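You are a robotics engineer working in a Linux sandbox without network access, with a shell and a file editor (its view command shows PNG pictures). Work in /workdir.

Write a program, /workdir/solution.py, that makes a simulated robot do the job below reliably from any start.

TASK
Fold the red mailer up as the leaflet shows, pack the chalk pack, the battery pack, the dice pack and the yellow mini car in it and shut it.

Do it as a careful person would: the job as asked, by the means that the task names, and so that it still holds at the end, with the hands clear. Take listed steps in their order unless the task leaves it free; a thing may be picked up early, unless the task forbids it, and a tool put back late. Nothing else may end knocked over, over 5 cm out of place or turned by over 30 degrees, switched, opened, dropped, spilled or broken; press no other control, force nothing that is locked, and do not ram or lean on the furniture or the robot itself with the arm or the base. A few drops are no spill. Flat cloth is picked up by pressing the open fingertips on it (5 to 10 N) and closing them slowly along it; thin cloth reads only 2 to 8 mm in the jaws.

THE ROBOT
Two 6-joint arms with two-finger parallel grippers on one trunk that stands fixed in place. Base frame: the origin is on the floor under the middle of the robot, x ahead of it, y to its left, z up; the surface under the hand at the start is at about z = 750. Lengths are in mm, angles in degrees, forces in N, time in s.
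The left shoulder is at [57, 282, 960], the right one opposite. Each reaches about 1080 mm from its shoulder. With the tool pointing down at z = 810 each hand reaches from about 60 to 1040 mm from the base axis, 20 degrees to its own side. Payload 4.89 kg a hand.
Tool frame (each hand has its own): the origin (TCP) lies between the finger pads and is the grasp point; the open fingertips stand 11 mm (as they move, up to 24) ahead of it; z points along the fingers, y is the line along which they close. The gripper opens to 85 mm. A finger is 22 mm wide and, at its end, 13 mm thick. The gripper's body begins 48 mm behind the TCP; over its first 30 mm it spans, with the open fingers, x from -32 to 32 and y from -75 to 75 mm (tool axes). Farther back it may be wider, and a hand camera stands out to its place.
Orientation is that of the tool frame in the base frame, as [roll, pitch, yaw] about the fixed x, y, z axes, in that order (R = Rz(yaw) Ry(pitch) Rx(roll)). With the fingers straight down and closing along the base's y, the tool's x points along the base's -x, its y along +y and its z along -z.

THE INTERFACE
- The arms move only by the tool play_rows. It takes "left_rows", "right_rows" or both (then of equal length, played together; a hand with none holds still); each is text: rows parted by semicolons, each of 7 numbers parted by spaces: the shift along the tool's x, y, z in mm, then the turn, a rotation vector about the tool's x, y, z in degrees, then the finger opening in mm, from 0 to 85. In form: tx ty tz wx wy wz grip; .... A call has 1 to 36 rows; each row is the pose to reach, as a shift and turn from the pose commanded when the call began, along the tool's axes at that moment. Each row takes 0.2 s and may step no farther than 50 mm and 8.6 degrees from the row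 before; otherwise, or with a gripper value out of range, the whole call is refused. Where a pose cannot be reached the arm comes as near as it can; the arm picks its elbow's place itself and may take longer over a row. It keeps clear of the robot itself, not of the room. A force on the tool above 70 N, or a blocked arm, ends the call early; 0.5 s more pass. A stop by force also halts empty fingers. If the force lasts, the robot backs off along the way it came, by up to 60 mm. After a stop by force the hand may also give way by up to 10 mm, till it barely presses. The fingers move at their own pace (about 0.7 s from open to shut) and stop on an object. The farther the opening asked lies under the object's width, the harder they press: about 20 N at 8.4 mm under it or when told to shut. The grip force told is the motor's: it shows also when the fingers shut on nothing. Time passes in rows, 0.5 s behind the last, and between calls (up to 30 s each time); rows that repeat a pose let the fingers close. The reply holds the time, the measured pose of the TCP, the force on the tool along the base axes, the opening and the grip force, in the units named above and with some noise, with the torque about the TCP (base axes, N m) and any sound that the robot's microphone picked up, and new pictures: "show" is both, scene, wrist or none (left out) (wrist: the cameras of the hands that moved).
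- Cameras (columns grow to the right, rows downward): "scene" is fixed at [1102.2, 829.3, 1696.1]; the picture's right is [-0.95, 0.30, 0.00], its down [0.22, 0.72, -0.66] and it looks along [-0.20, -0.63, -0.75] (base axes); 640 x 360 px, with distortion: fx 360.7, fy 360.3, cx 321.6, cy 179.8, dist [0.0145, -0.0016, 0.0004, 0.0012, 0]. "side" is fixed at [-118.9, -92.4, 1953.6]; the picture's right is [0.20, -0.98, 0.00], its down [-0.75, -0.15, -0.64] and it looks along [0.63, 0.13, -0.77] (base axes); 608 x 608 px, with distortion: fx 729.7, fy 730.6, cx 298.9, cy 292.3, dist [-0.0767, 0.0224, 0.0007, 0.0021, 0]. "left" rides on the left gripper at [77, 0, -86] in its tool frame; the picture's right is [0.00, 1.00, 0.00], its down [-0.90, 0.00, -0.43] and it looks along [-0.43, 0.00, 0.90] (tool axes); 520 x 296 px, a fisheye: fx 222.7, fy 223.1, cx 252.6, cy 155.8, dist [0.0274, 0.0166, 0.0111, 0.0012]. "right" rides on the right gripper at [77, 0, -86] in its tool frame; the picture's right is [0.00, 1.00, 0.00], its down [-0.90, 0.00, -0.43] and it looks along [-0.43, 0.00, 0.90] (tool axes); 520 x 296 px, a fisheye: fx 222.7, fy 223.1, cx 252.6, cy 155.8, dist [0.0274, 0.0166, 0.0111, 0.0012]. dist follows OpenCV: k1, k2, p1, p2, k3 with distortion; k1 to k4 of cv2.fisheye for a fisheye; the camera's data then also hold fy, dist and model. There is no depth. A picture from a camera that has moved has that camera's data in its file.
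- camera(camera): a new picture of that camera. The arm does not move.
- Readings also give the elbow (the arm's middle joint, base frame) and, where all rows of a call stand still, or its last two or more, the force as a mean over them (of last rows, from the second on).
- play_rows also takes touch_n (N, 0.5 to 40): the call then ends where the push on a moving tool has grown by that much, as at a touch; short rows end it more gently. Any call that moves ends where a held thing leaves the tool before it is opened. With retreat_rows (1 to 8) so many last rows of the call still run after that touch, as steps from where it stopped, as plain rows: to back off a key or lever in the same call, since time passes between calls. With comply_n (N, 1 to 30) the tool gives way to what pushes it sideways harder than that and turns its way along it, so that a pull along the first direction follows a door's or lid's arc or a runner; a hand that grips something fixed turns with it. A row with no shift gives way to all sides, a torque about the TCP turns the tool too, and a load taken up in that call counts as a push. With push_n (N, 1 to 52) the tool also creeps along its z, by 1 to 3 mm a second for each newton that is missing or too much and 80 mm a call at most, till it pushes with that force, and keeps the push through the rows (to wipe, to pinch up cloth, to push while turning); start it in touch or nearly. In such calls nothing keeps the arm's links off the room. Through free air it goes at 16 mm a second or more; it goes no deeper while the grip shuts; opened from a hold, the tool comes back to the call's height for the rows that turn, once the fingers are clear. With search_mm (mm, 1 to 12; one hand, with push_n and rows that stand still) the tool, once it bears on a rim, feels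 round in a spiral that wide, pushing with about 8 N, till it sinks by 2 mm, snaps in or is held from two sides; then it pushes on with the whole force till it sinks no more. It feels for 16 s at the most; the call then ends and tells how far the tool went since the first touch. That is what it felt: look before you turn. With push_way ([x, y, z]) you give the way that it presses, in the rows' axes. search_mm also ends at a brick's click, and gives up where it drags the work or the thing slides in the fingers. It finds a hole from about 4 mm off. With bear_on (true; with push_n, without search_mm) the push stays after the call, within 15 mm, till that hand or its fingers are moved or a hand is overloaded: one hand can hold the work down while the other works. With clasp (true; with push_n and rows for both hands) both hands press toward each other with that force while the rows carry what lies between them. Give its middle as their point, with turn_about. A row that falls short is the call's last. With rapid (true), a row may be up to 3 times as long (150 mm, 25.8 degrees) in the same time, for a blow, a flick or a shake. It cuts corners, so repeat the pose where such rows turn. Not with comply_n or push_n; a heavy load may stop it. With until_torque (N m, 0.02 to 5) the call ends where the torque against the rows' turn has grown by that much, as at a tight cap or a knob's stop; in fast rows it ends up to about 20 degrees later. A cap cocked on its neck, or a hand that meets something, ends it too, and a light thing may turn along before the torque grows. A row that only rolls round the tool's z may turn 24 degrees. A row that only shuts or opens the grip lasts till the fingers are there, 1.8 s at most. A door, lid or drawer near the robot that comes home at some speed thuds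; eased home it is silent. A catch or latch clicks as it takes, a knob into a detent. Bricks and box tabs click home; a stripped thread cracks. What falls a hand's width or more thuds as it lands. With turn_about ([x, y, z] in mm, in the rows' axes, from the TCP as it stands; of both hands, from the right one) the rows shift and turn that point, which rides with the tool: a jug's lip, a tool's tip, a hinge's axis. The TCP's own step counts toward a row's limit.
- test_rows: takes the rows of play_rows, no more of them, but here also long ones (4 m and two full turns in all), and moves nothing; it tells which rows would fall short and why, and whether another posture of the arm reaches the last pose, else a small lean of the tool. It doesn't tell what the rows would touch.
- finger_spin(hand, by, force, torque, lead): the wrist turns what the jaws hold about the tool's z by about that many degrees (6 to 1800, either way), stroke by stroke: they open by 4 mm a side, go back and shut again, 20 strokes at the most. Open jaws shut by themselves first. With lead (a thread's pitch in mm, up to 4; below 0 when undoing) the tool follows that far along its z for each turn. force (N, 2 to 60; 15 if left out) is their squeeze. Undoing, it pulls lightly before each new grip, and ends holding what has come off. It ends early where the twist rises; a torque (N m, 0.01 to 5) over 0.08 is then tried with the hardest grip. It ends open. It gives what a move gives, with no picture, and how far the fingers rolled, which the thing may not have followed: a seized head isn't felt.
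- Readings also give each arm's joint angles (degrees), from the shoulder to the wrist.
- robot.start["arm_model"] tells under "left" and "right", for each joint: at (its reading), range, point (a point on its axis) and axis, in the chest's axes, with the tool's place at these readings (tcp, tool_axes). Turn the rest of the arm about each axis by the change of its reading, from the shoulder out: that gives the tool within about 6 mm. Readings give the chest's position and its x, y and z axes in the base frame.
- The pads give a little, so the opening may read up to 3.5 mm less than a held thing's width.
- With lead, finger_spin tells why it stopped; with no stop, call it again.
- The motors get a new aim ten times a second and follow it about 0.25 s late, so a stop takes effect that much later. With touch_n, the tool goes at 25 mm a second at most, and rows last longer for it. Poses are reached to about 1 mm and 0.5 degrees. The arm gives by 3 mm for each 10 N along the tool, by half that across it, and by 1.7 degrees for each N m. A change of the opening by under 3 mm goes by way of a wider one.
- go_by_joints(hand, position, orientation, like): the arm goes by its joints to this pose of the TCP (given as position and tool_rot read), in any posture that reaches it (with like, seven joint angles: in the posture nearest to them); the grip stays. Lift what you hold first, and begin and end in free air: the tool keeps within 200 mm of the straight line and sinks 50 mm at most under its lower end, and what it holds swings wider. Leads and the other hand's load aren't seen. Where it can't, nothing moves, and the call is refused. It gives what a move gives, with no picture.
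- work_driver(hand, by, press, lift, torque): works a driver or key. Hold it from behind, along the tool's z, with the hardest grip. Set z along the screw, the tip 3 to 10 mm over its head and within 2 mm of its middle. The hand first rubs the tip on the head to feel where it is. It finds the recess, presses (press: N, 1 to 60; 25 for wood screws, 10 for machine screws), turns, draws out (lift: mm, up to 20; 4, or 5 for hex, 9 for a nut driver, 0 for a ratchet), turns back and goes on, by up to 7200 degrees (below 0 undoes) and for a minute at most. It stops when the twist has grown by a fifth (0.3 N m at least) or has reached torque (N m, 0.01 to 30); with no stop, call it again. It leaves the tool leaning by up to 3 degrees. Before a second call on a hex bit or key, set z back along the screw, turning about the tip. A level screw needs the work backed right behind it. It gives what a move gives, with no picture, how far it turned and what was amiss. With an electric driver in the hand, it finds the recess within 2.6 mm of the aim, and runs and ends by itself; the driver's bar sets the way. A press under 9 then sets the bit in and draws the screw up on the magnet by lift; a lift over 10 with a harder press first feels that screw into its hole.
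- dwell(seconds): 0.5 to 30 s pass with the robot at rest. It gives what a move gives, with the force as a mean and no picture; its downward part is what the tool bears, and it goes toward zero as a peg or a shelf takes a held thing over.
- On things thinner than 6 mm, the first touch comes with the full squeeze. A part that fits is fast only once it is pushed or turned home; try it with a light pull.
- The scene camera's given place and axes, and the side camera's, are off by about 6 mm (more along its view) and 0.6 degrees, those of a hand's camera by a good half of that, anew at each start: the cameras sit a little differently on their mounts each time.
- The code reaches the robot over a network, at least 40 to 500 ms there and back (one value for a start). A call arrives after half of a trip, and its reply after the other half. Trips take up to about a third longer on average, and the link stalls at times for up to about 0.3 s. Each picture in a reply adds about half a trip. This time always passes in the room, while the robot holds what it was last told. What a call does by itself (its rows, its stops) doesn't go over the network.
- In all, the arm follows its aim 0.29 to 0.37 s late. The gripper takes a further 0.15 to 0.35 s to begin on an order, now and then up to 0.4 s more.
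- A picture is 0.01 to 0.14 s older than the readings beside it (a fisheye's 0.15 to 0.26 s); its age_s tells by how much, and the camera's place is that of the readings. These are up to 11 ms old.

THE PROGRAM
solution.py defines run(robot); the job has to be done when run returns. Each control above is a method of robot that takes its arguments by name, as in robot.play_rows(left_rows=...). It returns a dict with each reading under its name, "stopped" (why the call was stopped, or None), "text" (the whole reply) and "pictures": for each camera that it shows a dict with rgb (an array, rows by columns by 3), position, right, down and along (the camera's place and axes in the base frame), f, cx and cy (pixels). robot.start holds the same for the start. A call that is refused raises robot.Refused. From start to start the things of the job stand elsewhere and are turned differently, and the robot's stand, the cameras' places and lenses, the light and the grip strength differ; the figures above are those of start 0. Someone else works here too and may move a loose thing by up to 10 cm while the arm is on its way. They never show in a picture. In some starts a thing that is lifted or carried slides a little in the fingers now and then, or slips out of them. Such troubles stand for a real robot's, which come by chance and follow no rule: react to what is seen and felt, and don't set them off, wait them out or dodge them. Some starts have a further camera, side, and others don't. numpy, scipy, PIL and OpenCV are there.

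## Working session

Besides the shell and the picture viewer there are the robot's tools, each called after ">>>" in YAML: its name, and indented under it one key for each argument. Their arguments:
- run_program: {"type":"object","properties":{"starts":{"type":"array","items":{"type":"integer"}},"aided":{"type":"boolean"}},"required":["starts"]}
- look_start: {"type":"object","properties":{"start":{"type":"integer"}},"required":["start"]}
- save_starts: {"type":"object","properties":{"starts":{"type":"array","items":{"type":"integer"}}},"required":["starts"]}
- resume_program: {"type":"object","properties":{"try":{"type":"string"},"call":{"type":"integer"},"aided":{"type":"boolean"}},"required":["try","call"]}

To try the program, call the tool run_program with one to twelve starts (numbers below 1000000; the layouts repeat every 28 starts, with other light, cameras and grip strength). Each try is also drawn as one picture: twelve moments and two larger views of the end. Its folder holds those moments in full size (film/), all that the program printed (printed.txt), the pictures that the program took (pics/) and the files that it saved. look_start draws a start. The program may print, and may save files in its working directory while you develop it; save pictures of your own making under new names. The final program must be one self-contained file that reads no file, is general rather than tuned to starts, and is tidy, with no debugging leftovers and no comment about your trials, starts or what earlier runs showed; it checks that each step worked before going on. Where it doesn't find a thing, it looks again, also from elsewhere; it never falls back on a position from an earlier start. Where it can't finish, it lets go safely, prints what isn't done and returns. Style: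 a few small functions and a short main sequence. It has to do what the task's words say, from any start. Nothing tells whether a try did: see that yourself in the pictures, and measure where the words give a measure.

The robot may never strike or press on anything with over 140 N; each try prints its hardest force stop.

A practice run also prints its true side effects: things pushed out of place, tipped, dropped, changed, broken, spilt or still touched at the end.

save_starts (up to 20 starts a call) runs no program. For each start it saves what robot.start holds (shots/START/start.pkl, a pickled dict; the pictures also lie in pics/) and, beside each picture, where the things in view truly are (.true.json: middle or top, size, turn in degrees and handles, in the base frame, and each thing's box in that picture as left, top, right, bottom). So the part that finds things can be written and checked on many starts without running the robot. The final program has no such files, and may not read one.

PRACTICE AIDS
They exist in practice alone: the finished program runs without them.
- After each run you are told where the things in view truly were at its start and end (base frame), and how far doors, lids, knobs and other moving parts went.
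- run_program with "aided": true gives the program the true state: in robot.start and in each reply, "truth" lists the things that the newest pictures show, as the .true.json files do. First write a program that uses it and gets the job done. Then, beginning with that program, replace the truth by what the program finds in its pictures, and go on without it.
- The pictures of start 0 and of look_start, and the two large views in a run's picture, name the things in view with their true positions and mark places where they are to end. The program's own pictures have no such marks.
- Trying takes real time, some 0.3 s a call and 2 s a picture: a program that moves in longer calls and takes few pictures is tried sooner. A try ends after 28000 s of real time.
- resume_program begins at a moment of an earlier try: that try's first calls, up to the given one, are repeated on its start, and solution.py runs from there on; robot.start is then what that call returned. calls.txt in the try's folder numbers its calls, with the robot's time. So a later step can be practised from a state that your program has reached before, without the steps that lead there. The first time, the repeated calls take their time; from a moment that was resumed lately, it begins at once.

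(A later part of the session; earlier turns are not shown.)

View /workdir/pics/leaf.png

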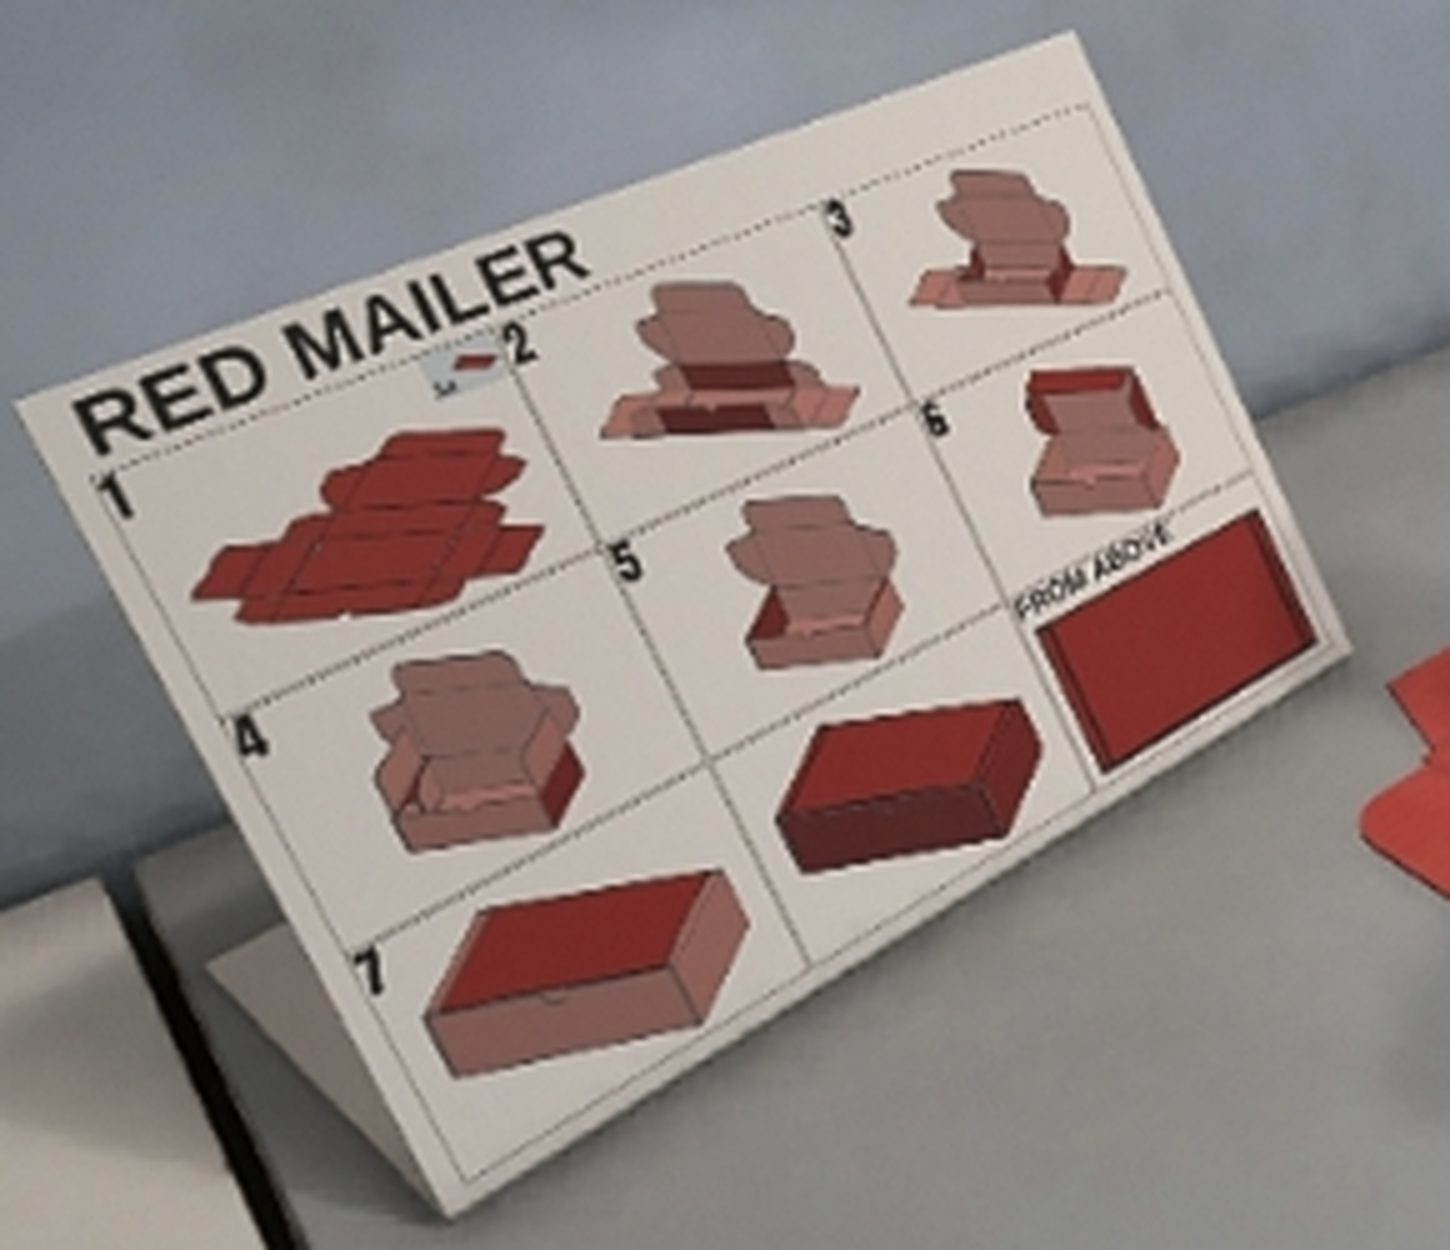

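View /workdir/pics/sides0.png

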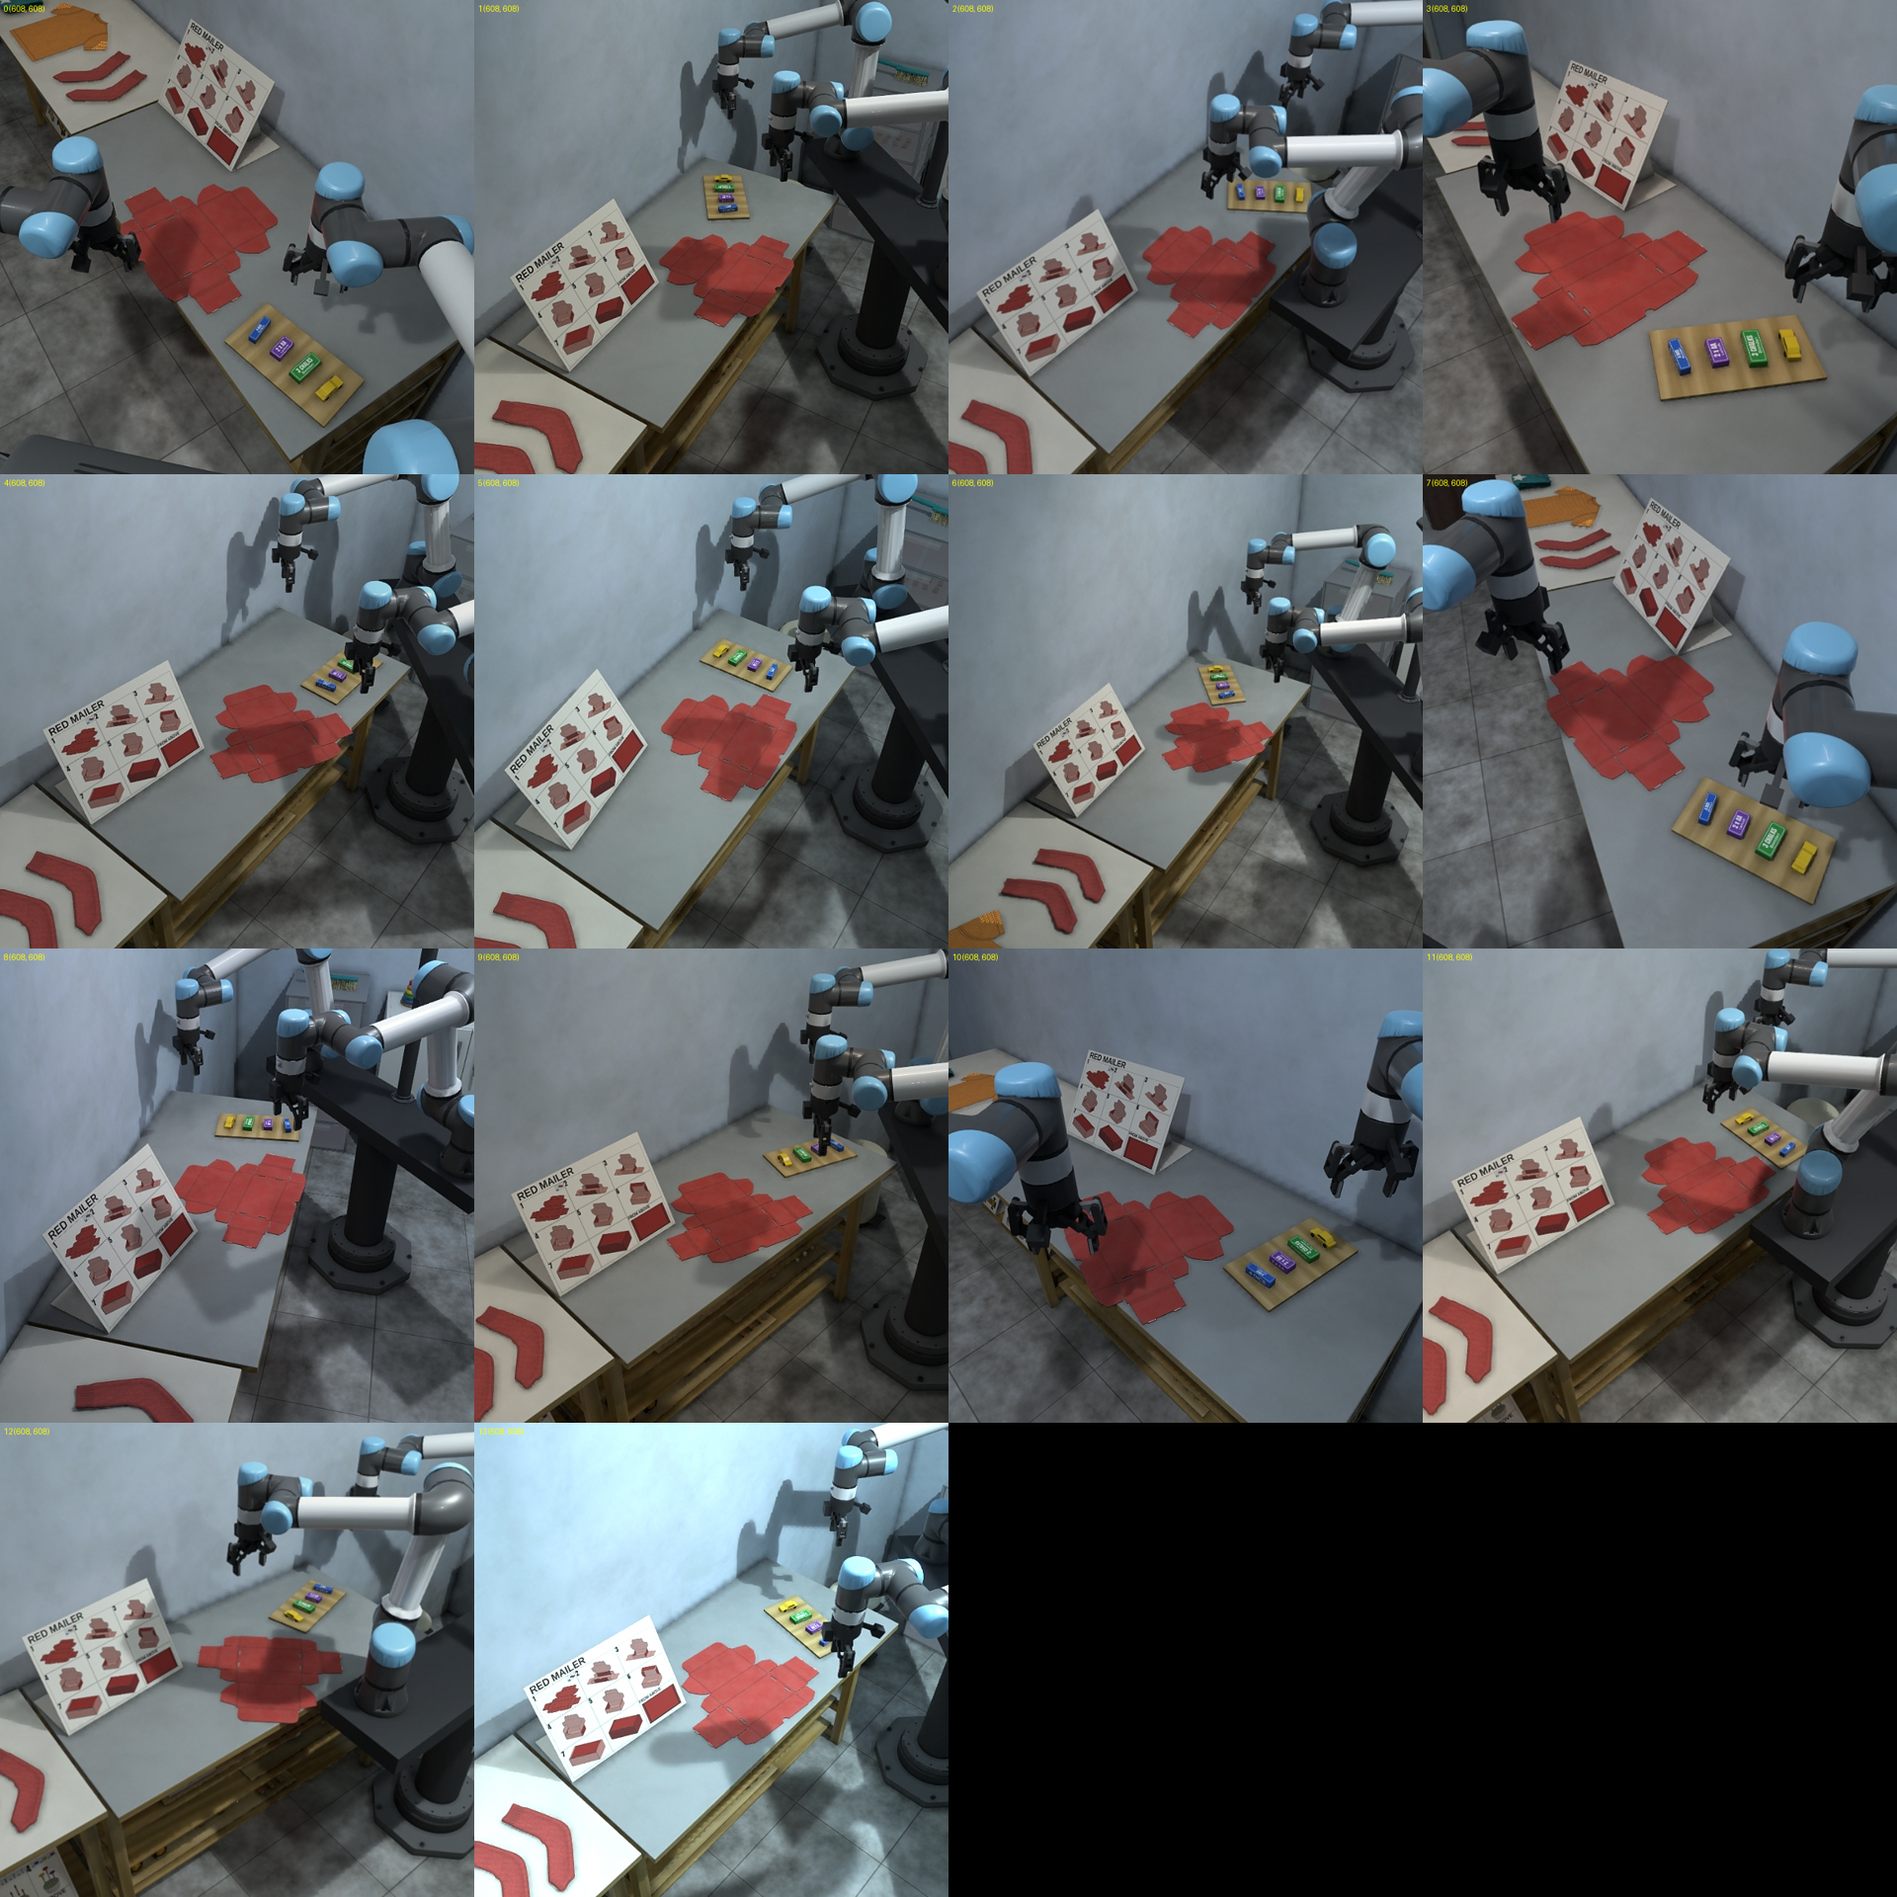

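```bash
cd /workdir; cat > geo.py <<'E'
import json,glob,numpy as np
from scipy.optimize import least_squares
D={}
for s in range(28):
    T={}
    for f in glob.glob(f'shots/{s}/pics/*true.json'):
        for t in json.load(open(f))['things']: T[t['name']]=t
    m=T['red mailer']; c=np.array(m['centre']); a=np.radians(m['yaw'])
    R=np.array([[np.cos(a),-np.sin(a),0],[np.sin(a),np.cos(a),0],[0,0,1]])
    for n,t in T.items():
        if 'pivot' in t:
            D.setdefault(n,[]).append(np.r_[(np.array(t['pivot'])-c)@R,(np.array(t['centre'])-c)@R,np.array(t['axis'])@R,(np.array(t.get('handles',[c])[0])-c)@R,t['now'],t['shut_open']])
np.set_printoptions(precision=1,suppress=True,linewidth=200)
for n,v in sorted(D.items()): print(f'{n[11:]:18s}',len(v),np.mean(v,0))
E
python3 geo.py; pip list 2>/dev/null | head -50
```

```text
back wall          22 [-0.  56.6  0.  -0.1 86.   0.   1.  -0.   0.   0.   0.   0.   0.  90.   0. ]
front wall         27 [  0.  -56.7   0.   -0.1 -85.9   0.   -1.    0.    0.    0.    0.    0.    0.   90.    0. ]
left back ear      4 [ -99.8   86.8    0.  -124.8   84.4    0.     0.     1.     0.  -144.5   80.6    0.     0.    90.     0. ]
left front ear     16 [-100.   -86.9    0.  -125.1  -84.7    0.     0.     1.     0.  -144.4  -80.8    0.     0.    90.     0. ]
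left inner wall    3 [-169.1    0.     0.  -198.1    0.1    0.     0.     1.     0.  -219.5    0.     0.     0.    90.     0. ]
left lid wing      2 [ -91.6  168.6    0.  -113.4  171.6    0.     0.     1.     0.  -133.8  182.9    0.     0.    90.     0. ]
left outer wall    12 [-103.3   -0.1    0.  -132.9    0.1    0.     0.     1.     0.     0.     0.     0.     0.    90.     0. ]
left wall top      6 [-162.4    0.     0.  -165.7   -0.1    0.     0.     1.     0.     0.     0.     0.     0.    90.     0. ]
lid                8 [  0.  115.1   0.   -0.1 170.3   0.    1.    0.    0.    0.    0.    0.    0.   90.    0. ]
right back ear     23 [ 99.9  86.6   0.  124.9  84.4   0.    0.   -1.    0.  144.4  80.6   0.    0.   90.    0. ]
right front ear    25 [ 99.9 -86.9   0.  124.8 -84.8   0.    0.   -1.    0.  144.3 -80.8   0.    0.   90.    0. ]
right inner wall   25 [169.   -0.1   0.  198.1  -0.2   0.    0.   -1.    0.  219.4  -0.3   0.    0.   90.    0. ]
right lid wing     18 [ 91.9 168.7   0.  113.7 171.2   0.    0.   -1.    0.  133.8 182.8   0.    0.   90.    0. ]
right outer wall   25 [103.2  -0.3   0.  132.9  -0.2   0.    0.   -1.    0.    0.    0.    0.    0.   90.    0. ]
right wall top     25 [162.2  -0.2   0.  165.8  -0.2   0.    0.   -1.    0.    0.    0.    0.    0.   90.    0. ]
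tuck flap          4 [ -0.1 224.5   0.    0.2 251.    0.    1.    0.    0.    0.3 268.9   0.    0.   90.    0. ]
```

```bash
mkdir -p /workdir/dev; cd /workdir/dev; cat > lib.py <<'E'
import numpy as np, cv2, pickle, time
from scipy.spatial.transform import Rotation as Rot
np.set_printoptions(precision=1,suppress=True,linewidth=200)
A=np.array
def unit(v): v=A(v,float); return v/np.linalg.norm(v)
def rot(axis,deg): return Rot.from_rotvec(unit(axis)*np.radians(deg)).as_matrix()
X,Y,Z=np.eye(3)
def axes(z,x):
    z=unit(z); x=unit(A(x,float)-np.dot(x,z)*z); return np.c_[x,np.cross(z,x),z]
class Pose:
    def __init__(s,p,R,g=None): s.p=A(p,float); s.R=A(R,float); s.g=g
class Bot:
    def __init__(s,robot):
        s.r=robot; s.last=robot.start; s.cmd={}; s.truth={}; s.n=0
        s.absorb(robot.start)
        for h in('left','right'):
            s.sync(h); s.cmd[h].g=float(np.clip(s.last[h+'_opening'],0,85))
    def absorb(s,rep):
        s.last={**s.last,**rep}
        for t in rep.get('truth') or []: s.truth[t['name']]=t
        return rep
    def meas(s,h): return Pose(s.last[h+'_position'],Rot.from_euler('xyz',s.last[h+'_tool_rot'],degrees=True).as_matrix())
    def sync(s,h):
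        g=s.cmd[h].g if h in s.cmd else None
        s.cmd[h]=s.meas(h); s.cmd[h].g=g
    def force(s,h): return A(s.last[h+'_wrist_force'])
    def play(s,paths,mm=45,deg=8,hold=0,**kw):
        """paths: hand -> list of Pose (same length); interpolated."""
        hs=list(paths); cur={h:s.cmd[h] for h in hs}; rows=[]
        for i in range(len(paths[hs[0]])):
            n=1; seg={}
            for h in hs:
                a,b=cur[h],paths[h][i]
                b=Pose(b.p,b.R,a.g if b.g is None else b.g)
                w=Rot.from_matrix(a.R.T@b.R).as_rotvec()
                n=max(n,int(np.ceil(np.linalg.norm(b.p-a.p)/mm)),int(np.ceil(np.degrees(np.linalg.norm(w))/deg)))
                seg[h]=(a,b,w); cur[h]=b
            for k in range(1,n+1):
                t=k/n
                rows.append({h:Pose(a.p+t*(b.p-a.p),a.R@Rot.from_rotvec(t*w).as_matrix(),a.g+t*(b.g-a.g)) for h,(a,b,w) in seg.items()})
        rows+=[rows[-1]]*hold
        show=kw.pop('show',None)
        while rows:
            n=1
            while n<min(36,len(rows)) and all(Rot.from_matrix(s.cmd[h].R.T@rows[n][h].R).magnitude()<2.6 for h in hs): n+=1
            chunk,rows=rows[:n],rows[n:]; a=dict(kw)
            for h in hs:
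                c=s.cmd[h]
                a[h+'_rows']='; '.join(' '.join('%.2f'%v for v in[*(c.R.T@(r[h].p-c.p)),*Rot.from_matrix(c.R.T@r[h].R).as_rotvec(degrees=True),np.clip(r[h].g,0,85)]) for r in chunk)
            if show and not rows: a['show']=show
            rep=s.absorb(s.r.play_rows(**a)); s.n+=1
            for h in hs: s.cmd[h]=chunk[-1][h]
            if rep['stopped'] or 'push_n' in kw:
                for h in hs: s.sync(h)
            if rep['stopped']:
                if 'touch_n' not in kw: print('STOPPED',rep['stopped'])
                break
        for l in rep['text'].split('\n'):
            if not l.startswith(('time_s','left_','right_','chest')): print('   |',l[:300])
        return rep
    def go(s,h,*poses,**kw): return s.play({h:list(poses)},**kw)
    def grip(s,h,g,**kw):
        c=s.cmd[h]; return s.go(h,Pose(c.p,c.R,g),**kw)
    def cam(s,name):
        rep=s.absorb(s.r.camera(camera=name)); return rep['pictures'][name]
    def angles(s,tag=''):
        print(tag,{k[11:]:t['now'] for k,t in s.truth.items() if 'now' in t and abs(t['now'])>0.5}, [s.truth['red mailer'][k] for k in('centre','yaw','tilt')])
class Frame:
    def __init__(s,c,yaw): s.c=A(c,float); s.yaw=yaw; s.R=rot(Z,yaw)
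    def P(s,p,R,g=None): return Pose(s.c+s.R@A(p,float),s.R@R,g)
    def tip(s,p,R,g=None,off=(0,0,24)): return s.P(A(p,float)-R@A(off,float),R,g)
    def loc(s,p): return s.R.T@(A(p,float)-s.c)
def truth_frame(b):
    t=b.truth['red mailer']; return Frame([*t['centre'][:2],750],t['yaw'])
def save(name,o): pickle.dump(o,open(name+'.pkl','wb'))
E
cat > mk.sh <<'E'
#!/bin/bash
cd /workdir/dev; cat lib.py "$@" > ../solution.py; python3 -m py_compile ../solution.py && echo ok
E
chmod +x mk.sh
cat > e1.py <<'E'
def run(robot):
    b=Bot(robot); F=truth_frame(b); pics=[]
    print(b.truth.keys())
    D=axes(-Z,-X)
    # camera looking straight down
    def view(h,c,xdir,look=-Z):
        R=axes(look,xdir)@rot(Y,25.5)
        p=A(c)-R@A([77,0,-86])
        b.go(h,Pose(p,R,85),hold=2)
        print('at',b.meas(h).p,p,b.last['time_s'])
        pics.append(b.cam(h))
    view('left',F.P([0,60,380],D).p,-F.R[:,1])
    for p in([0,-10,200],[150,0,190],[-150,0,190],[0,200,200]):
        view('left',F.P(p,D).p,-F.R[:,1])
    save('pics',pics)
    b.angles()
    print(b.last['text'])
    b.go('left',Pose([600,200,900],D,0),hold=2)
    pics.append(b.cam('left'))
    b.go('right',Pose([480,-20,900],axes([0.4,0.8,-0.3],Z),85),hold=2)
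    pics.append(b.cam('right'))
    save('pics',pics)
E
./mk.sh e1.py
```

```text
ok
```

>>> run_program:
  starts: [1]
  aided: true

```text
start 1: the program ran to its end; ended at 25 s after 14 calls; force stops 0; side effects: none; picture: runs/003_start1/film.png
truly, at the start (base frame, mm): red mailer middle [664.0, 185.0, 751.0], turned -135.0 degrees; chalk pack middle [592.0, -312.0, 767.0], turned -14.0 degrees; red mailer inside top [667.0, 182.0, 753.0], turned -135.0 degrees; battery pack middle [605.0, -243.0, 767.0], turned -7.0 degrees; dice pack middle [618.0, -174.0, 768.0], turned -1.0 degrees; yellow mini car middle [579.0, -380.0, 769.0], turned -17.0 degrees; goods board middle [599.0, -277.0, 754.0], turned -11.0 degrees; red mailer right outer wall middle [570.0, 91.0, 751.0], turned to -0.0 degrees (shut 90.0, open 0.0); red mailer right wall top middle [547.0, 67.0, 751.0], turned to 0.0 degrees (shut 90.0, open 0.0); red mailer right front ear middle [516.0, 156.0, 751.0], turned to -0.0 degrees (shut 90.0, open 0.0); red mailer right inner wall middle [524.0, 45.0, 751.0], turned to 0.0 degrees (shut 90.0, open 0.0); red mailer right back ear middle [636.0, 37.0, 751.0], turned to 0.0 degrees (shut 90.0, open 0.0); red mailer front wall middle [604.0, 245.0, 751.0], turned to -0.0 degrees (shut 90.0, open 0.0); red mailer back wall middle [725.0, 124.0, 751.0], turned to -0.0 degrees (shut 90.0, open 0.0); red mailer right lid wing middle [705.0, -17.0, 751.0], turned to 0.0 degrees (shut 90.0, open 0.0); red mailer lid middle [785.0, 64.0, 751.0], turned to -0.0 degrees (shut 90.0, open 0.0)
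truly, at the end (base frame, mm): red mailer middle [664.0, 185.0, 751.0], turned -135.0 degrees; chalk pack middle [592.0, -312.0, 767.0], turned -14.0 degrees; red mailer inside top [667.0, 182.0, 753.0], turned -135.0 degrees; battery pack middle [605.0, -243.0, 767.0], turned -7.0 degrees; dice pack middle [618.0, -174.0, 768.0], turned -1.0 degrees; yellow mini car middle [579.0, -380.0, 769.0], turned -17.0 degrees; red mailer front wall middle [604.0, 245.0, 751.0], turned to -0.0 degrees (shut 90.0, open 0.0); red mailer right inner wall middle [524.0, 45.0, 751.0], turned to 0.0 degrees (shut 90.0, open 0.0); red mailer left front ear middle [693.0, 333.0, 751.0], turned to -0.0 degrees (shut 90.0, open 0.0); red mailer right wall top middle [547.0, 67.0, 751.0], turned to 0.0 degrees (shut 90.0, open 0.0); red mailer right outer wall middle [570.0, 91.0, 751.0], turned to -0.0 degrees (shut 90.0, open 0.0); red mailer right front ear middle [516.0, 156.0, 751.0], turned to -0.0 degrees (shut 90.0, open 0.0); red mailer right back ear middle [636.0, 37.0, 751.0], turned to 0.0 degrees (shut 90.0, open 0.0); red mailer left outer wall middle [758.0, 279.0, 751.0], turned to -0.0 degrees (shut 90.0, open 0.0); red mailer left wall top middle [781.0, 302.0, 751.0], turned to 0.0 degrees (shut 90.0, open 0.0); red mailer back wall middle [725.0, 124.0, 751.0], turned to -0.0 degrees (shut 90.0, open 0.0)
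truly, parts that move: red mailer right outer wall turns from 90 (shut) to 0 (open) degrees: -0 at the start, -0 to -0 on the way, -0 at the end; red mailer right wall top turns from 90 (shut) to 0 (open) degrees: 0 at the start, 0 to 0 on the way, 0 at the end; red mailer right front ear turns from 90 (shut) to 0 (open) degrees: -0 at the start, -0 to -0 on the way, -0 at the end; red mailer right inner wall turns from 90 (shut) to 0 (open) degrees: 0 at the start, 0 to 0 on the way, 0 at the end; red mailer right back ear turns from 90 (shut) to 0 (open) degrees: 0 at the start, 0 to 0 on the way, 0 at the end; red mailer front wall turns from 90 (shut) to 0 (open) degrees: -0 at the start, -0 to -0 on the way, -0 at the end; red mailer back wall turns from 90 (shut) to 0 (open) degrees: -0 at the start, -0 to -0 on the way, -0 at the end; red mailer right lid wing turns from 90 (shut) to 0 (open) degrees: 0 at the start, 0 to 0 on the way, 0 at the end
dict_keys(['red mailer', 'chalk pack', 'red mailer inside', 'battery pack', 'dice pack', 'yellow mini car', 'goods board', 'red mailer right outer wall', 'red mailer right wall top', 'red mailer right front ear', 'red mailer right inner wall', 'red mailer right back ear', 'red mailer front wall', 'red mailer back wall', 'red mailer right lid wing', 'red mailer lid'])
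   | left joints allow a turn about the tool's z of: [150.0, -200.0]
at [ 728.5  119.6 1019.1] [ 729.4  119.6 1019.2] 2.7
   | left joints allow a turn about the tool's z of: [140.0, -200.0]
at [681.6 167.2 838. ] [679.9 169.1 839.2] 5.6
   | left joints allow a turn about the tool's z of: [150.0, -190.0]
at [580.7  55.7 828.2] [580.9  56.  829.2] 8.2
   | left joints allow a turn about the tool's z of: [140.0, -210.0]
at [790.5 270.6 827.5] [793.  268.1 829.2] 11.5
   | left hand out of reach, approached as far as the arm can: row 4 (row 4: joint 3 at its end (1 is at the shoulder); short by 8.0 mm and 0.0 degrees)
   | left joints allow a turn about the tool's z of: [140.0, -200.0]
at [810.6 110.2 833.7] [828.4  20.6 839.2] 14.8
 {} [[664.0, 185.0, 751.0], -135.0, 0]
taken
   | left joints allow a turn about the tool's z of: [170.0, -170.0]
   | right joints allow a turn about the tool's z of: [10.0, -330.0]
```

```bash
cd /workdir; ls runs/003_start1 runs/003_start1/pics; cat runs/003_start1/calls.txt | cut -c1-200 | head; cat > dev/vis.py <<'E'
import numpy as np, cv2
def project(c,P):
    P=np.asarray(P,float); d=P-np.asarray(c['position']); x=d@c['right']; y=d@c['down']; z=d@c['along']; k=c['dist']
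    if c['model']=='fisheye':
        r=np.hypot(x,y)+1e-9; t=np.arctan2(r,z); s=t*(1+k[0]*t**2+k[1]*t**4+k[2]*t**6+k[3]*t**8)/r; u,v=x*s,y*s
    else:
        x=x/z;y=y/z; r2=x*x+y*y; s=1+k[0]*r2+k[1]*r2**2+k[4]*r2**3
        u=x*s+2*k[2]*x*y+k[3]*(r2+2*x*x); v=y*s+k[2]*(r2+2*y*y)+2*k[3]*x*y
    return np.stack([c['f']*u+c['cx'],c['fy']*v+c['cy']],-1)
def ortho(c,ctr,yaw,x0,x1,y0,y1,z,s=3):
    a=np.radians(yaw); xs,ys=np.meshgrid(np.arange(x0,x1,1/s),np.arange(y1,y0,-1/s))
    P=np.stack([ctr[0]+xs*np.cos(a)-ys*np.sin(a),ctr[1]+xs*np.sin(a)+ys*np.cos(a),xs*0+z],-1)
    uv=project(c,P).astype(np.float32)
    return cv2.remap(c['rgb'],uv[...,0],uv[...,1],cv2.INTER_CUBIC)
E
cd dev; python3 -c "
import pickle,numpy as np,cv2
from vis import *
P=pickle.load(open('../runs/003_start1/pics.pkl','rb'))
W=np.vstack([np.hstack([P[i]['rgb'] for i in r]) for r in([0,1,2],[3,5,6])])
cv2.imwrite('../pics/a.png',W[...,::-1])
"
```

```text
runs/003_start1:
calls.txt
film
film.png
pics
pics.pkl
printed.txt
solution.py

runs/003_start1/pics:
000_left.json
000_left.png
000_right.json
000_right.png
000_scene.json
000_scene.png
000_side.json
000_side.png
002_left.json
002_left.png
005_left.json
005_left.png
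007_left.json
007_left.png
010_left.json
010_left.png
012_left.json
012_left.png
015_left.json
015_left.png
018_right.json
018_right.png
1 2.7 s play_rows
2 3.0 s camera
3 5.6 s play_rows
4 5.9 s camera
5 8.2 s play_rows
6 8.6 s camera
7 11.5 s play_rows
8 11.8 s camera
9 14.8 s play_rows
10 15.1 s camera
```

View /workdir/pics/a.png

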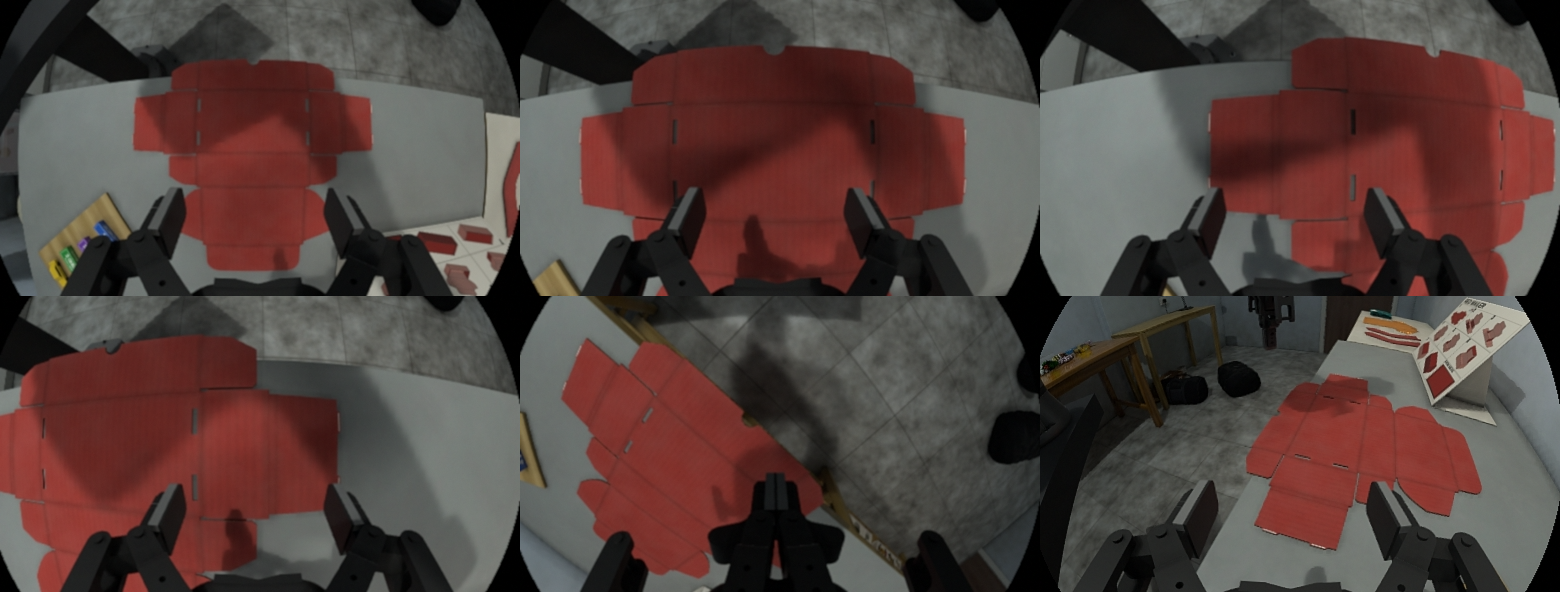

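```bash
cd /workdir/dev; python3 -c "
import pickle,numpy as np,cv2
from vis import *
P=pickle.load(open('../runs/003_start1/pics.pkl','rb'))
s=3
o=[ortho(P[i],[664.3,184.7],-135,-240,240,-130,290,753,s) for i in (0,1,2,3)]
W=o[0].copy()
W[(290-70)*s:]=o[1][(290-70)*s:]
W[(290-70)*s:,(240+90)*s:]=o[2][(290-70)*s:,(240+90)*s:]
W[(290-70)*s:,:(240-90)*s]=o[3][(290-70)*s:,:(240-90)*s]
W=np.clip(W*1.6,0,255).astype(np.uint8)
for x in range(-240,240,20):
  for y in range(-120,290,20):
    cv2.circle(W,((x+240)*s,(290-y)*s),1,(255,255,0),-1)
  cv2.putText(W,str(x),((x+240)*s-10,12),0,0.4,(0,255,255))
for y in range(-120,290,20): cv2.putText(W,str(y),(0,(290-y)*s+4),0,0.4,(0,255,255))
cv2.imwrite('../pics/a.png',W[...,::-1])
"
```

```text
(no output)
```

View /workdir/pics/a.png

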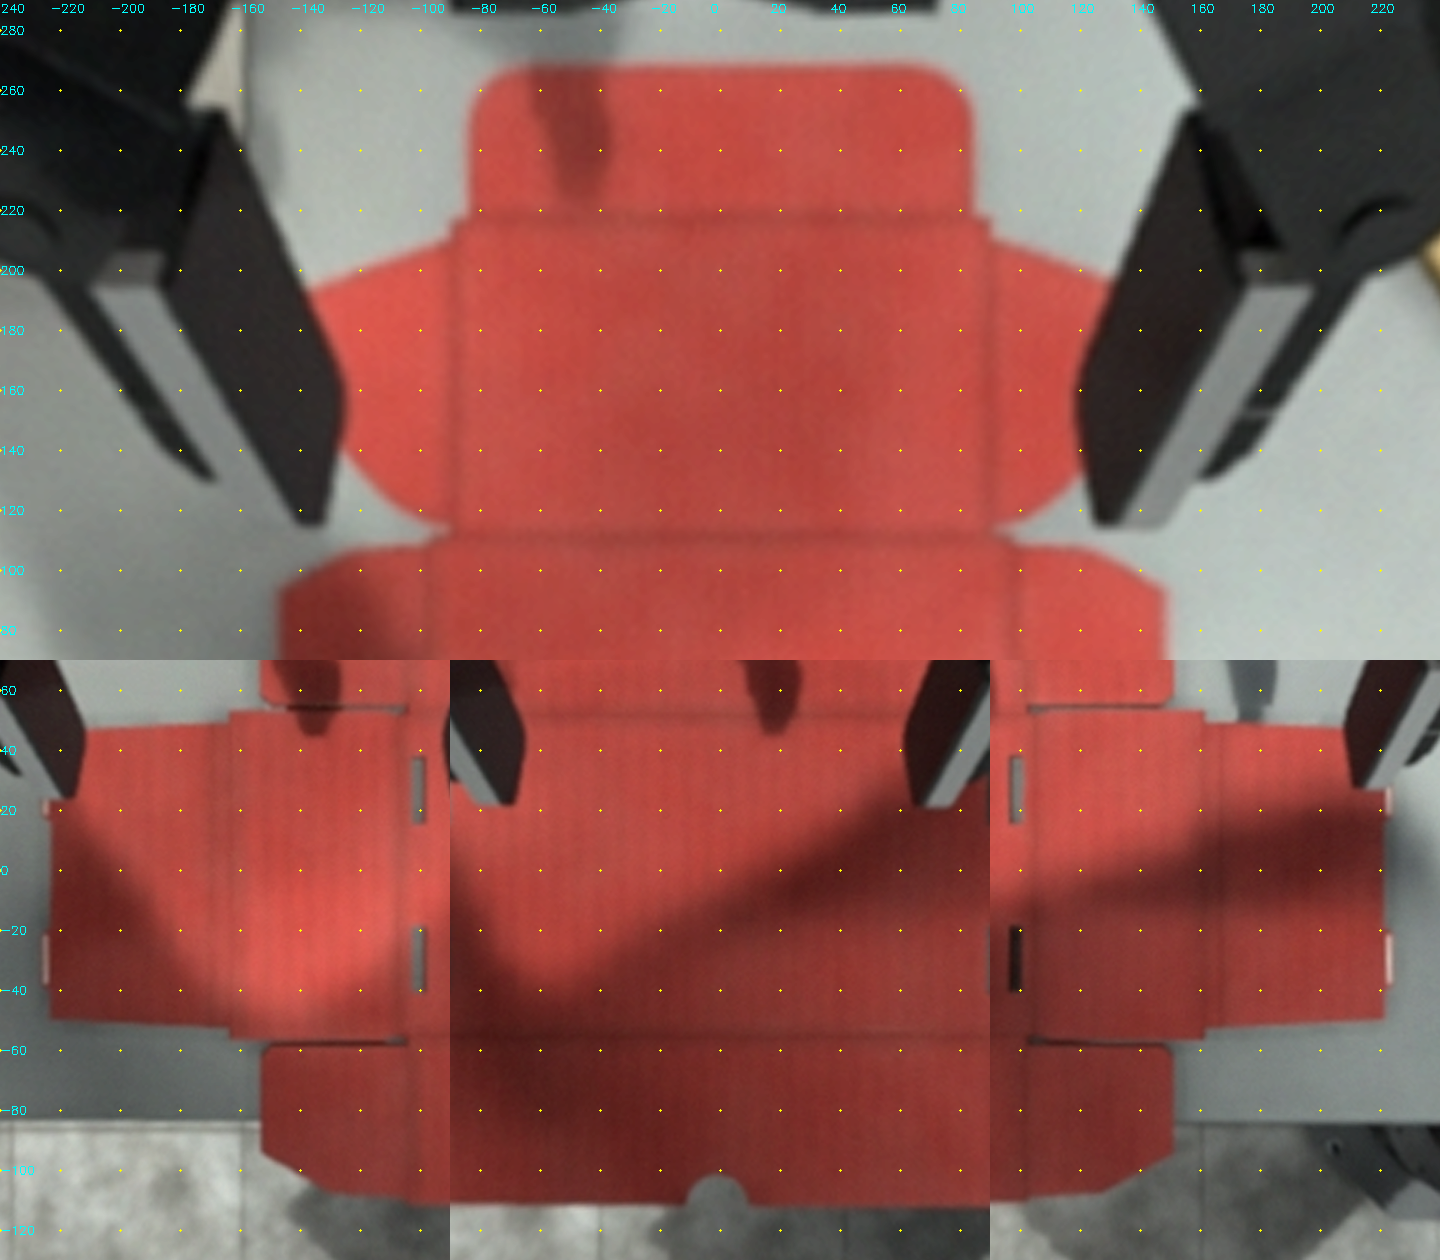

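```bash
cd /workdir/dev; sed -i "s/if not l.startswith(('time_s','left_','right_','chest')): print/if not l.startswith(('time_s','left_','right_','chest')) and 'joints allow' not in l: print/" lib.py
cat > e2.py <<'E'
def run(robot):
    b=Bot(robot); F=Frame([664.3,184.7,750],-135)
    H=rot(Y,25)@axes(-Z,X)
    V=axes(-Z,-Y)
    def st(tag,h='left'):
        m=b.meas(h); print(tag,'tip',F.loc(m.p+m.R@[0,0,24]),'F',F.R.T@b.force(h),'t',b.last['time_s'])
    b.play({'right':[F.tip([75,20,150],H,0),F.tip([75,20,20],H,0)],'left':[F.tip([-150,-100,150],V,0),F.tip([-200,-70,20],V,0)]})
    st('r','right')
    b.go('right',F.tip([75,20,-5],H,0),touch_n=10); st('r','right')
    b.go('left',F.tip([-200,-70,-5],V,0),touch_n=3); st('l')
    z0=F.loc(b.meas('left').p)[2]-24
    b.go('left',F.tip([-200,-70,30],V,0),F.tip([-60,-135,30],V,0),F.tip([-60,-135,z0+0.7],V,0)); st('l')
    b.go('left',F.tip([-60,-120,z0+0.7],V,0),touch_n=3); st('l edge')
    def ang(tag):
        b.cam('scene'); b.angles(tag)
    r=58.0
    for a in(10,20,30,45):
        b.go('left',F.tip([-60,-56.6-r*np.cos(np.radians(a))-11,z0+0.7+r*np.sin(np.radians(a))],V,0),mm=3,hold=2); st(a); ang(a)
    for a in(60,75,90,105,120,135):
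        y=-56.6-58.5*np.cos(np.radians(a))-1.5 if a<=90 else -56.6+38.5*np.tan(np.radians(a-90))-1.5/np.cos(np.radians(a-90))
        b.go('left',F.tip([-60,y-11,40],V,0),mm=8,hold=3); st(a); ang(a)
        b.go('left',F.tip([-60,-130,40],V,0),mm=15,hold=3); ang('  rest')
    robot.dwell(seconds=20); ang('later')
E
./mk.sh e2.py
```

```text
ok
```

>>> run_program:
  starts: [1]
  aided: true

```text
start 1: the program ran to its end; ended at 86 s after 39 calls; force stops 0; side effects: mailer is still touched; picture: runs/004_start1/film.png
truly, at the start (base frame, mm): red mailer middle [664.0, 185.0, 751.0], turned -135.0 degrees; chalk pack middle [592.0, -312.0, 767.0], turned -14.0 degrees; red mailer inside top [667.0, 182.0, 753.0], turned -135.0 degrees; battery pack middle [605.0, -243.0, 767.0], turned -7.0 degrees; dice pack middle [618.0, -174.0, 768.0], turned -1.0 degrees; yellow mini car middle [579.0, -380.0, 769.0], turned -17.0 degrees; goods board middle [599.0, -277.0, 754.0], turned -11.0 degrees; red mailer right outer wall middle [570.0, 91.0, 751.0], turned to -0.0 degrees (shut 90.0, open 0.0); red mailer right wall top middle [547.0, 67.0, 751.0], turned to 0.0 degrees (shut 90.0, open 0.0); red mailer right front ear middle [516.0, 156.0, 751.0], turned to -0.0 degrees (shut 90.0, open 0.0); red mailer right inner wall middle [524.0, 45.0, 751.0], turned to 0.0 degrees (shut 90.0, open 0.0); red mailer right back ear middle [636.0, 37.0, 751.0], turned to 0.0 degrees (shut 90.0, open 0.0); red mailer front wall middle [604.0, 245.0, 751.0], turned to -0.0 degrees (shut 90.0, open 0.0); red mailer back wall middle [725.0, 124.0, 751.0], turned to -0.0 degrees (shut 90.0, open 0.0); red mailer right lid wing middle [705.0, -17.0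, 751.0], turned to 0.0 degrees (shut 90.0, open 0.0); red mailer lid middle [785.0, 64.0, 751.0], turned to -0.0 degrees (shut 90.0, open 0.0)
truly, at the end (base frame, mm): red mailer middle [669.0, 181.0, 751.0], turned -136.0 degrees; chalk pack middle [592.0, -312.0, 767.0], turned -14.0 degrees; red mailer inside top [671.0, 178.0, 753.0], turned -136.0 degrees; battery pack middle [605.0, -243.0, 767.0], turned -7.0 degrees; dice pack middle [618.0, -174.0, 768.0], turned -1.0 degrees; yellow mini car middle [579.0, -380.0, 769.0], turned -17.0 degrees; red mailer right outer wall middle [573.0, 89.0, 751.0], turned to 0.0 degrees (shut 90.0, open 0.0); red mailer right back ear middle [637.0, 33.0, 752.0], turned to 0.0 degrees (shut 90.0, open 0.0); red mailer right wall top middle [549.0, 66.0, 751.0], turned to -0.0 degrees (shut 90.0, open 0.0); red mailer front wall middle [609.0, 243.0, 751.0], turned to -0.0 degrees (shut 90.0, open 0.0); red mailer left front ear middle [700.0, 329.0, 752.0], turned to 0.0 degrees (shut 90.0, open 0.0); red mailer right front ear middle [520.0, 156.0, 752.0], turned to 0.0 degrees (shut 90.0, open 0.0); red mailer back wall middle [728.0, 119.0, 751.0], turned to -0.0 degrees (shut 90.0, open 0.0); red mailer right inner wall middle [526.0, 44.0, 751.0], turned to 0.0 degrees (shut 90.0, open 0.0); red mailer right lid wing middle [705.0, -21.0, 752.0], turned to 0.0 degrees (shut 90.0, open 0.0); red mailer left outer wall middle [765.0, 273.0, 751.0], turned to -0.0 degrees (shut 90.0, open 0.0)
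truly, parts that move: red mailer right outer wall turns from 90 (shut) to 0 (open) degrees: -0 at the start, -0 to -0 on the way, 0 at the end; red mailer right wall top turns from 90 (shut) to 0 (open) degrees: 0 at the start, 0 to 0 on the way, -0 at the end; red mailer right front ear turns from 90 (shut) to 0 (open) degrees: -0 at the start, -0 to -0 on the way, 0 at the end; red mailer right inner wall turns from 90 (shut) to 0 (open) degrees: 0 at the start, 0 to 0 on the way, 0 at the end; red mailer right back ear turns from 90 (shut) to 0 (open) degrees: 0 at the start, 0 to 0 on the way, 0 at the end; red mailer front wall turns from 90 (shut) to 0 (open) degrees: -0 at the start, -0 to -0 on the way, -0 at the end; red mailer back wall turns from 90 (shut) to 0 (open) degrees: -0 at the start, -0 to -0 on the way, -0 at the end; red mailer right lid wing turns from 90 (shut) to 0 (open) degrees: 0 at the start, 0 to 0 on the way, 0 at the end
r tip [76.  21.4 17.7] F [-0.1 -0.1 -0.5] t 4.1
   | stopped in row 1 (right hand): the force on the tool changed by as much as was asked; the commanded pose now lies on the row's line, as far along as the tool got
r tip [75.1 21.2  7.5] F [-1.3  0.7  0.4] t 5.9
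   | stopped in row 1 (left hand): the force on the tool changed by as much as was asked; the commanded pose now lies on the row's line, as far along as the tool got
l tip [-202.6  -68.4   -0.2] F [-0.4  0.8  0.8] t 8.1
l tip [ -59.4 -135.7    3. ] F [ 0.1 -0.9  0.2] t 10.2
l edge tip [ -59.1 -119.6    2.2] F [-0.6 -1.4 -0.2] t 11.8
10 tip [ -59.1 -124.7   11.7] F [ 0.1 -0.4 -0.3] t 14.0
10 {} [[669.0, 181.0, 752.0], -136.0, 0]
20 tip [ -60.3 -121.8   20.9] F [ 0.4 -0.9  0.5] t 16.7
20 {} [[669.0, 181.0, 752.0], -136.0, 0]
30 tip [ -59.2 -117.2   29. ] F [-0.6 -0.3 -0.3] t 19.4
30 {} [[669.0, 181.0, 751.0], -136.0, 0]
45 tip [ -59.4 -107.7   42.3] F [-0.  -0.6 -0.2] t 22.5
45 {} [[669.0, 181.0, 751.0], -136.0, 0]
60 tip [-59.6 -98.1  39.5] F [-0.4  0.1 -1.2] t 25.0
60 {} [[669.0, 181.0, 751.0], -136.0, 0]
  rest {} [[669.0, 181.0, 751.0], -136.0, 0]
75 tip [-60.6 -84.   39. ] F [ 0.7 -0.6  0.4] t 31.0
75 {} [[669.0, 181.0, 751.0], -136.0, 0]
  rest {} [[669.0, 181.0, 751.0], -136.0, 0]
90 tip [-59.3 -67.7  39.8] F [-0.9  0.9  0.2] t 37.7
90 {} [[669.0, 181.0, 751.0], -136.0, 0]
  rest {} [[669.0, 181.0, 751.0], -136.0, 0]
105 tip [-59.7 -57.9  38.5] F [ 1.6 -0.3  0.3] t 44.7
105 {} [[669.0, 181.0, 751.0], -136.0, 0]
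  rest {} [[669.0, 181.0, 751.0], -136.0, 0]
120 tip [-58.6 -46.4  40.6] F [0.6 0.2 0.5] t 52.1
120 {} [[669.0, 181.0, 751.0], -136.0, 0]
  rest {} [[669.0, 181.0, 751.0], -136.0, 0]
135 tip [-58.9 -30.4  39.1] F [-0.6 -1.1 -0.1] t 60.1
135 {} [[669.0, 181.0, 751.0], -136.0, 0]
  rest {} [[669.0, 181.0, 751.0], -136.0, 0]
later {} [[669.0, 181.0, 751.0], -136.0, 0]
```

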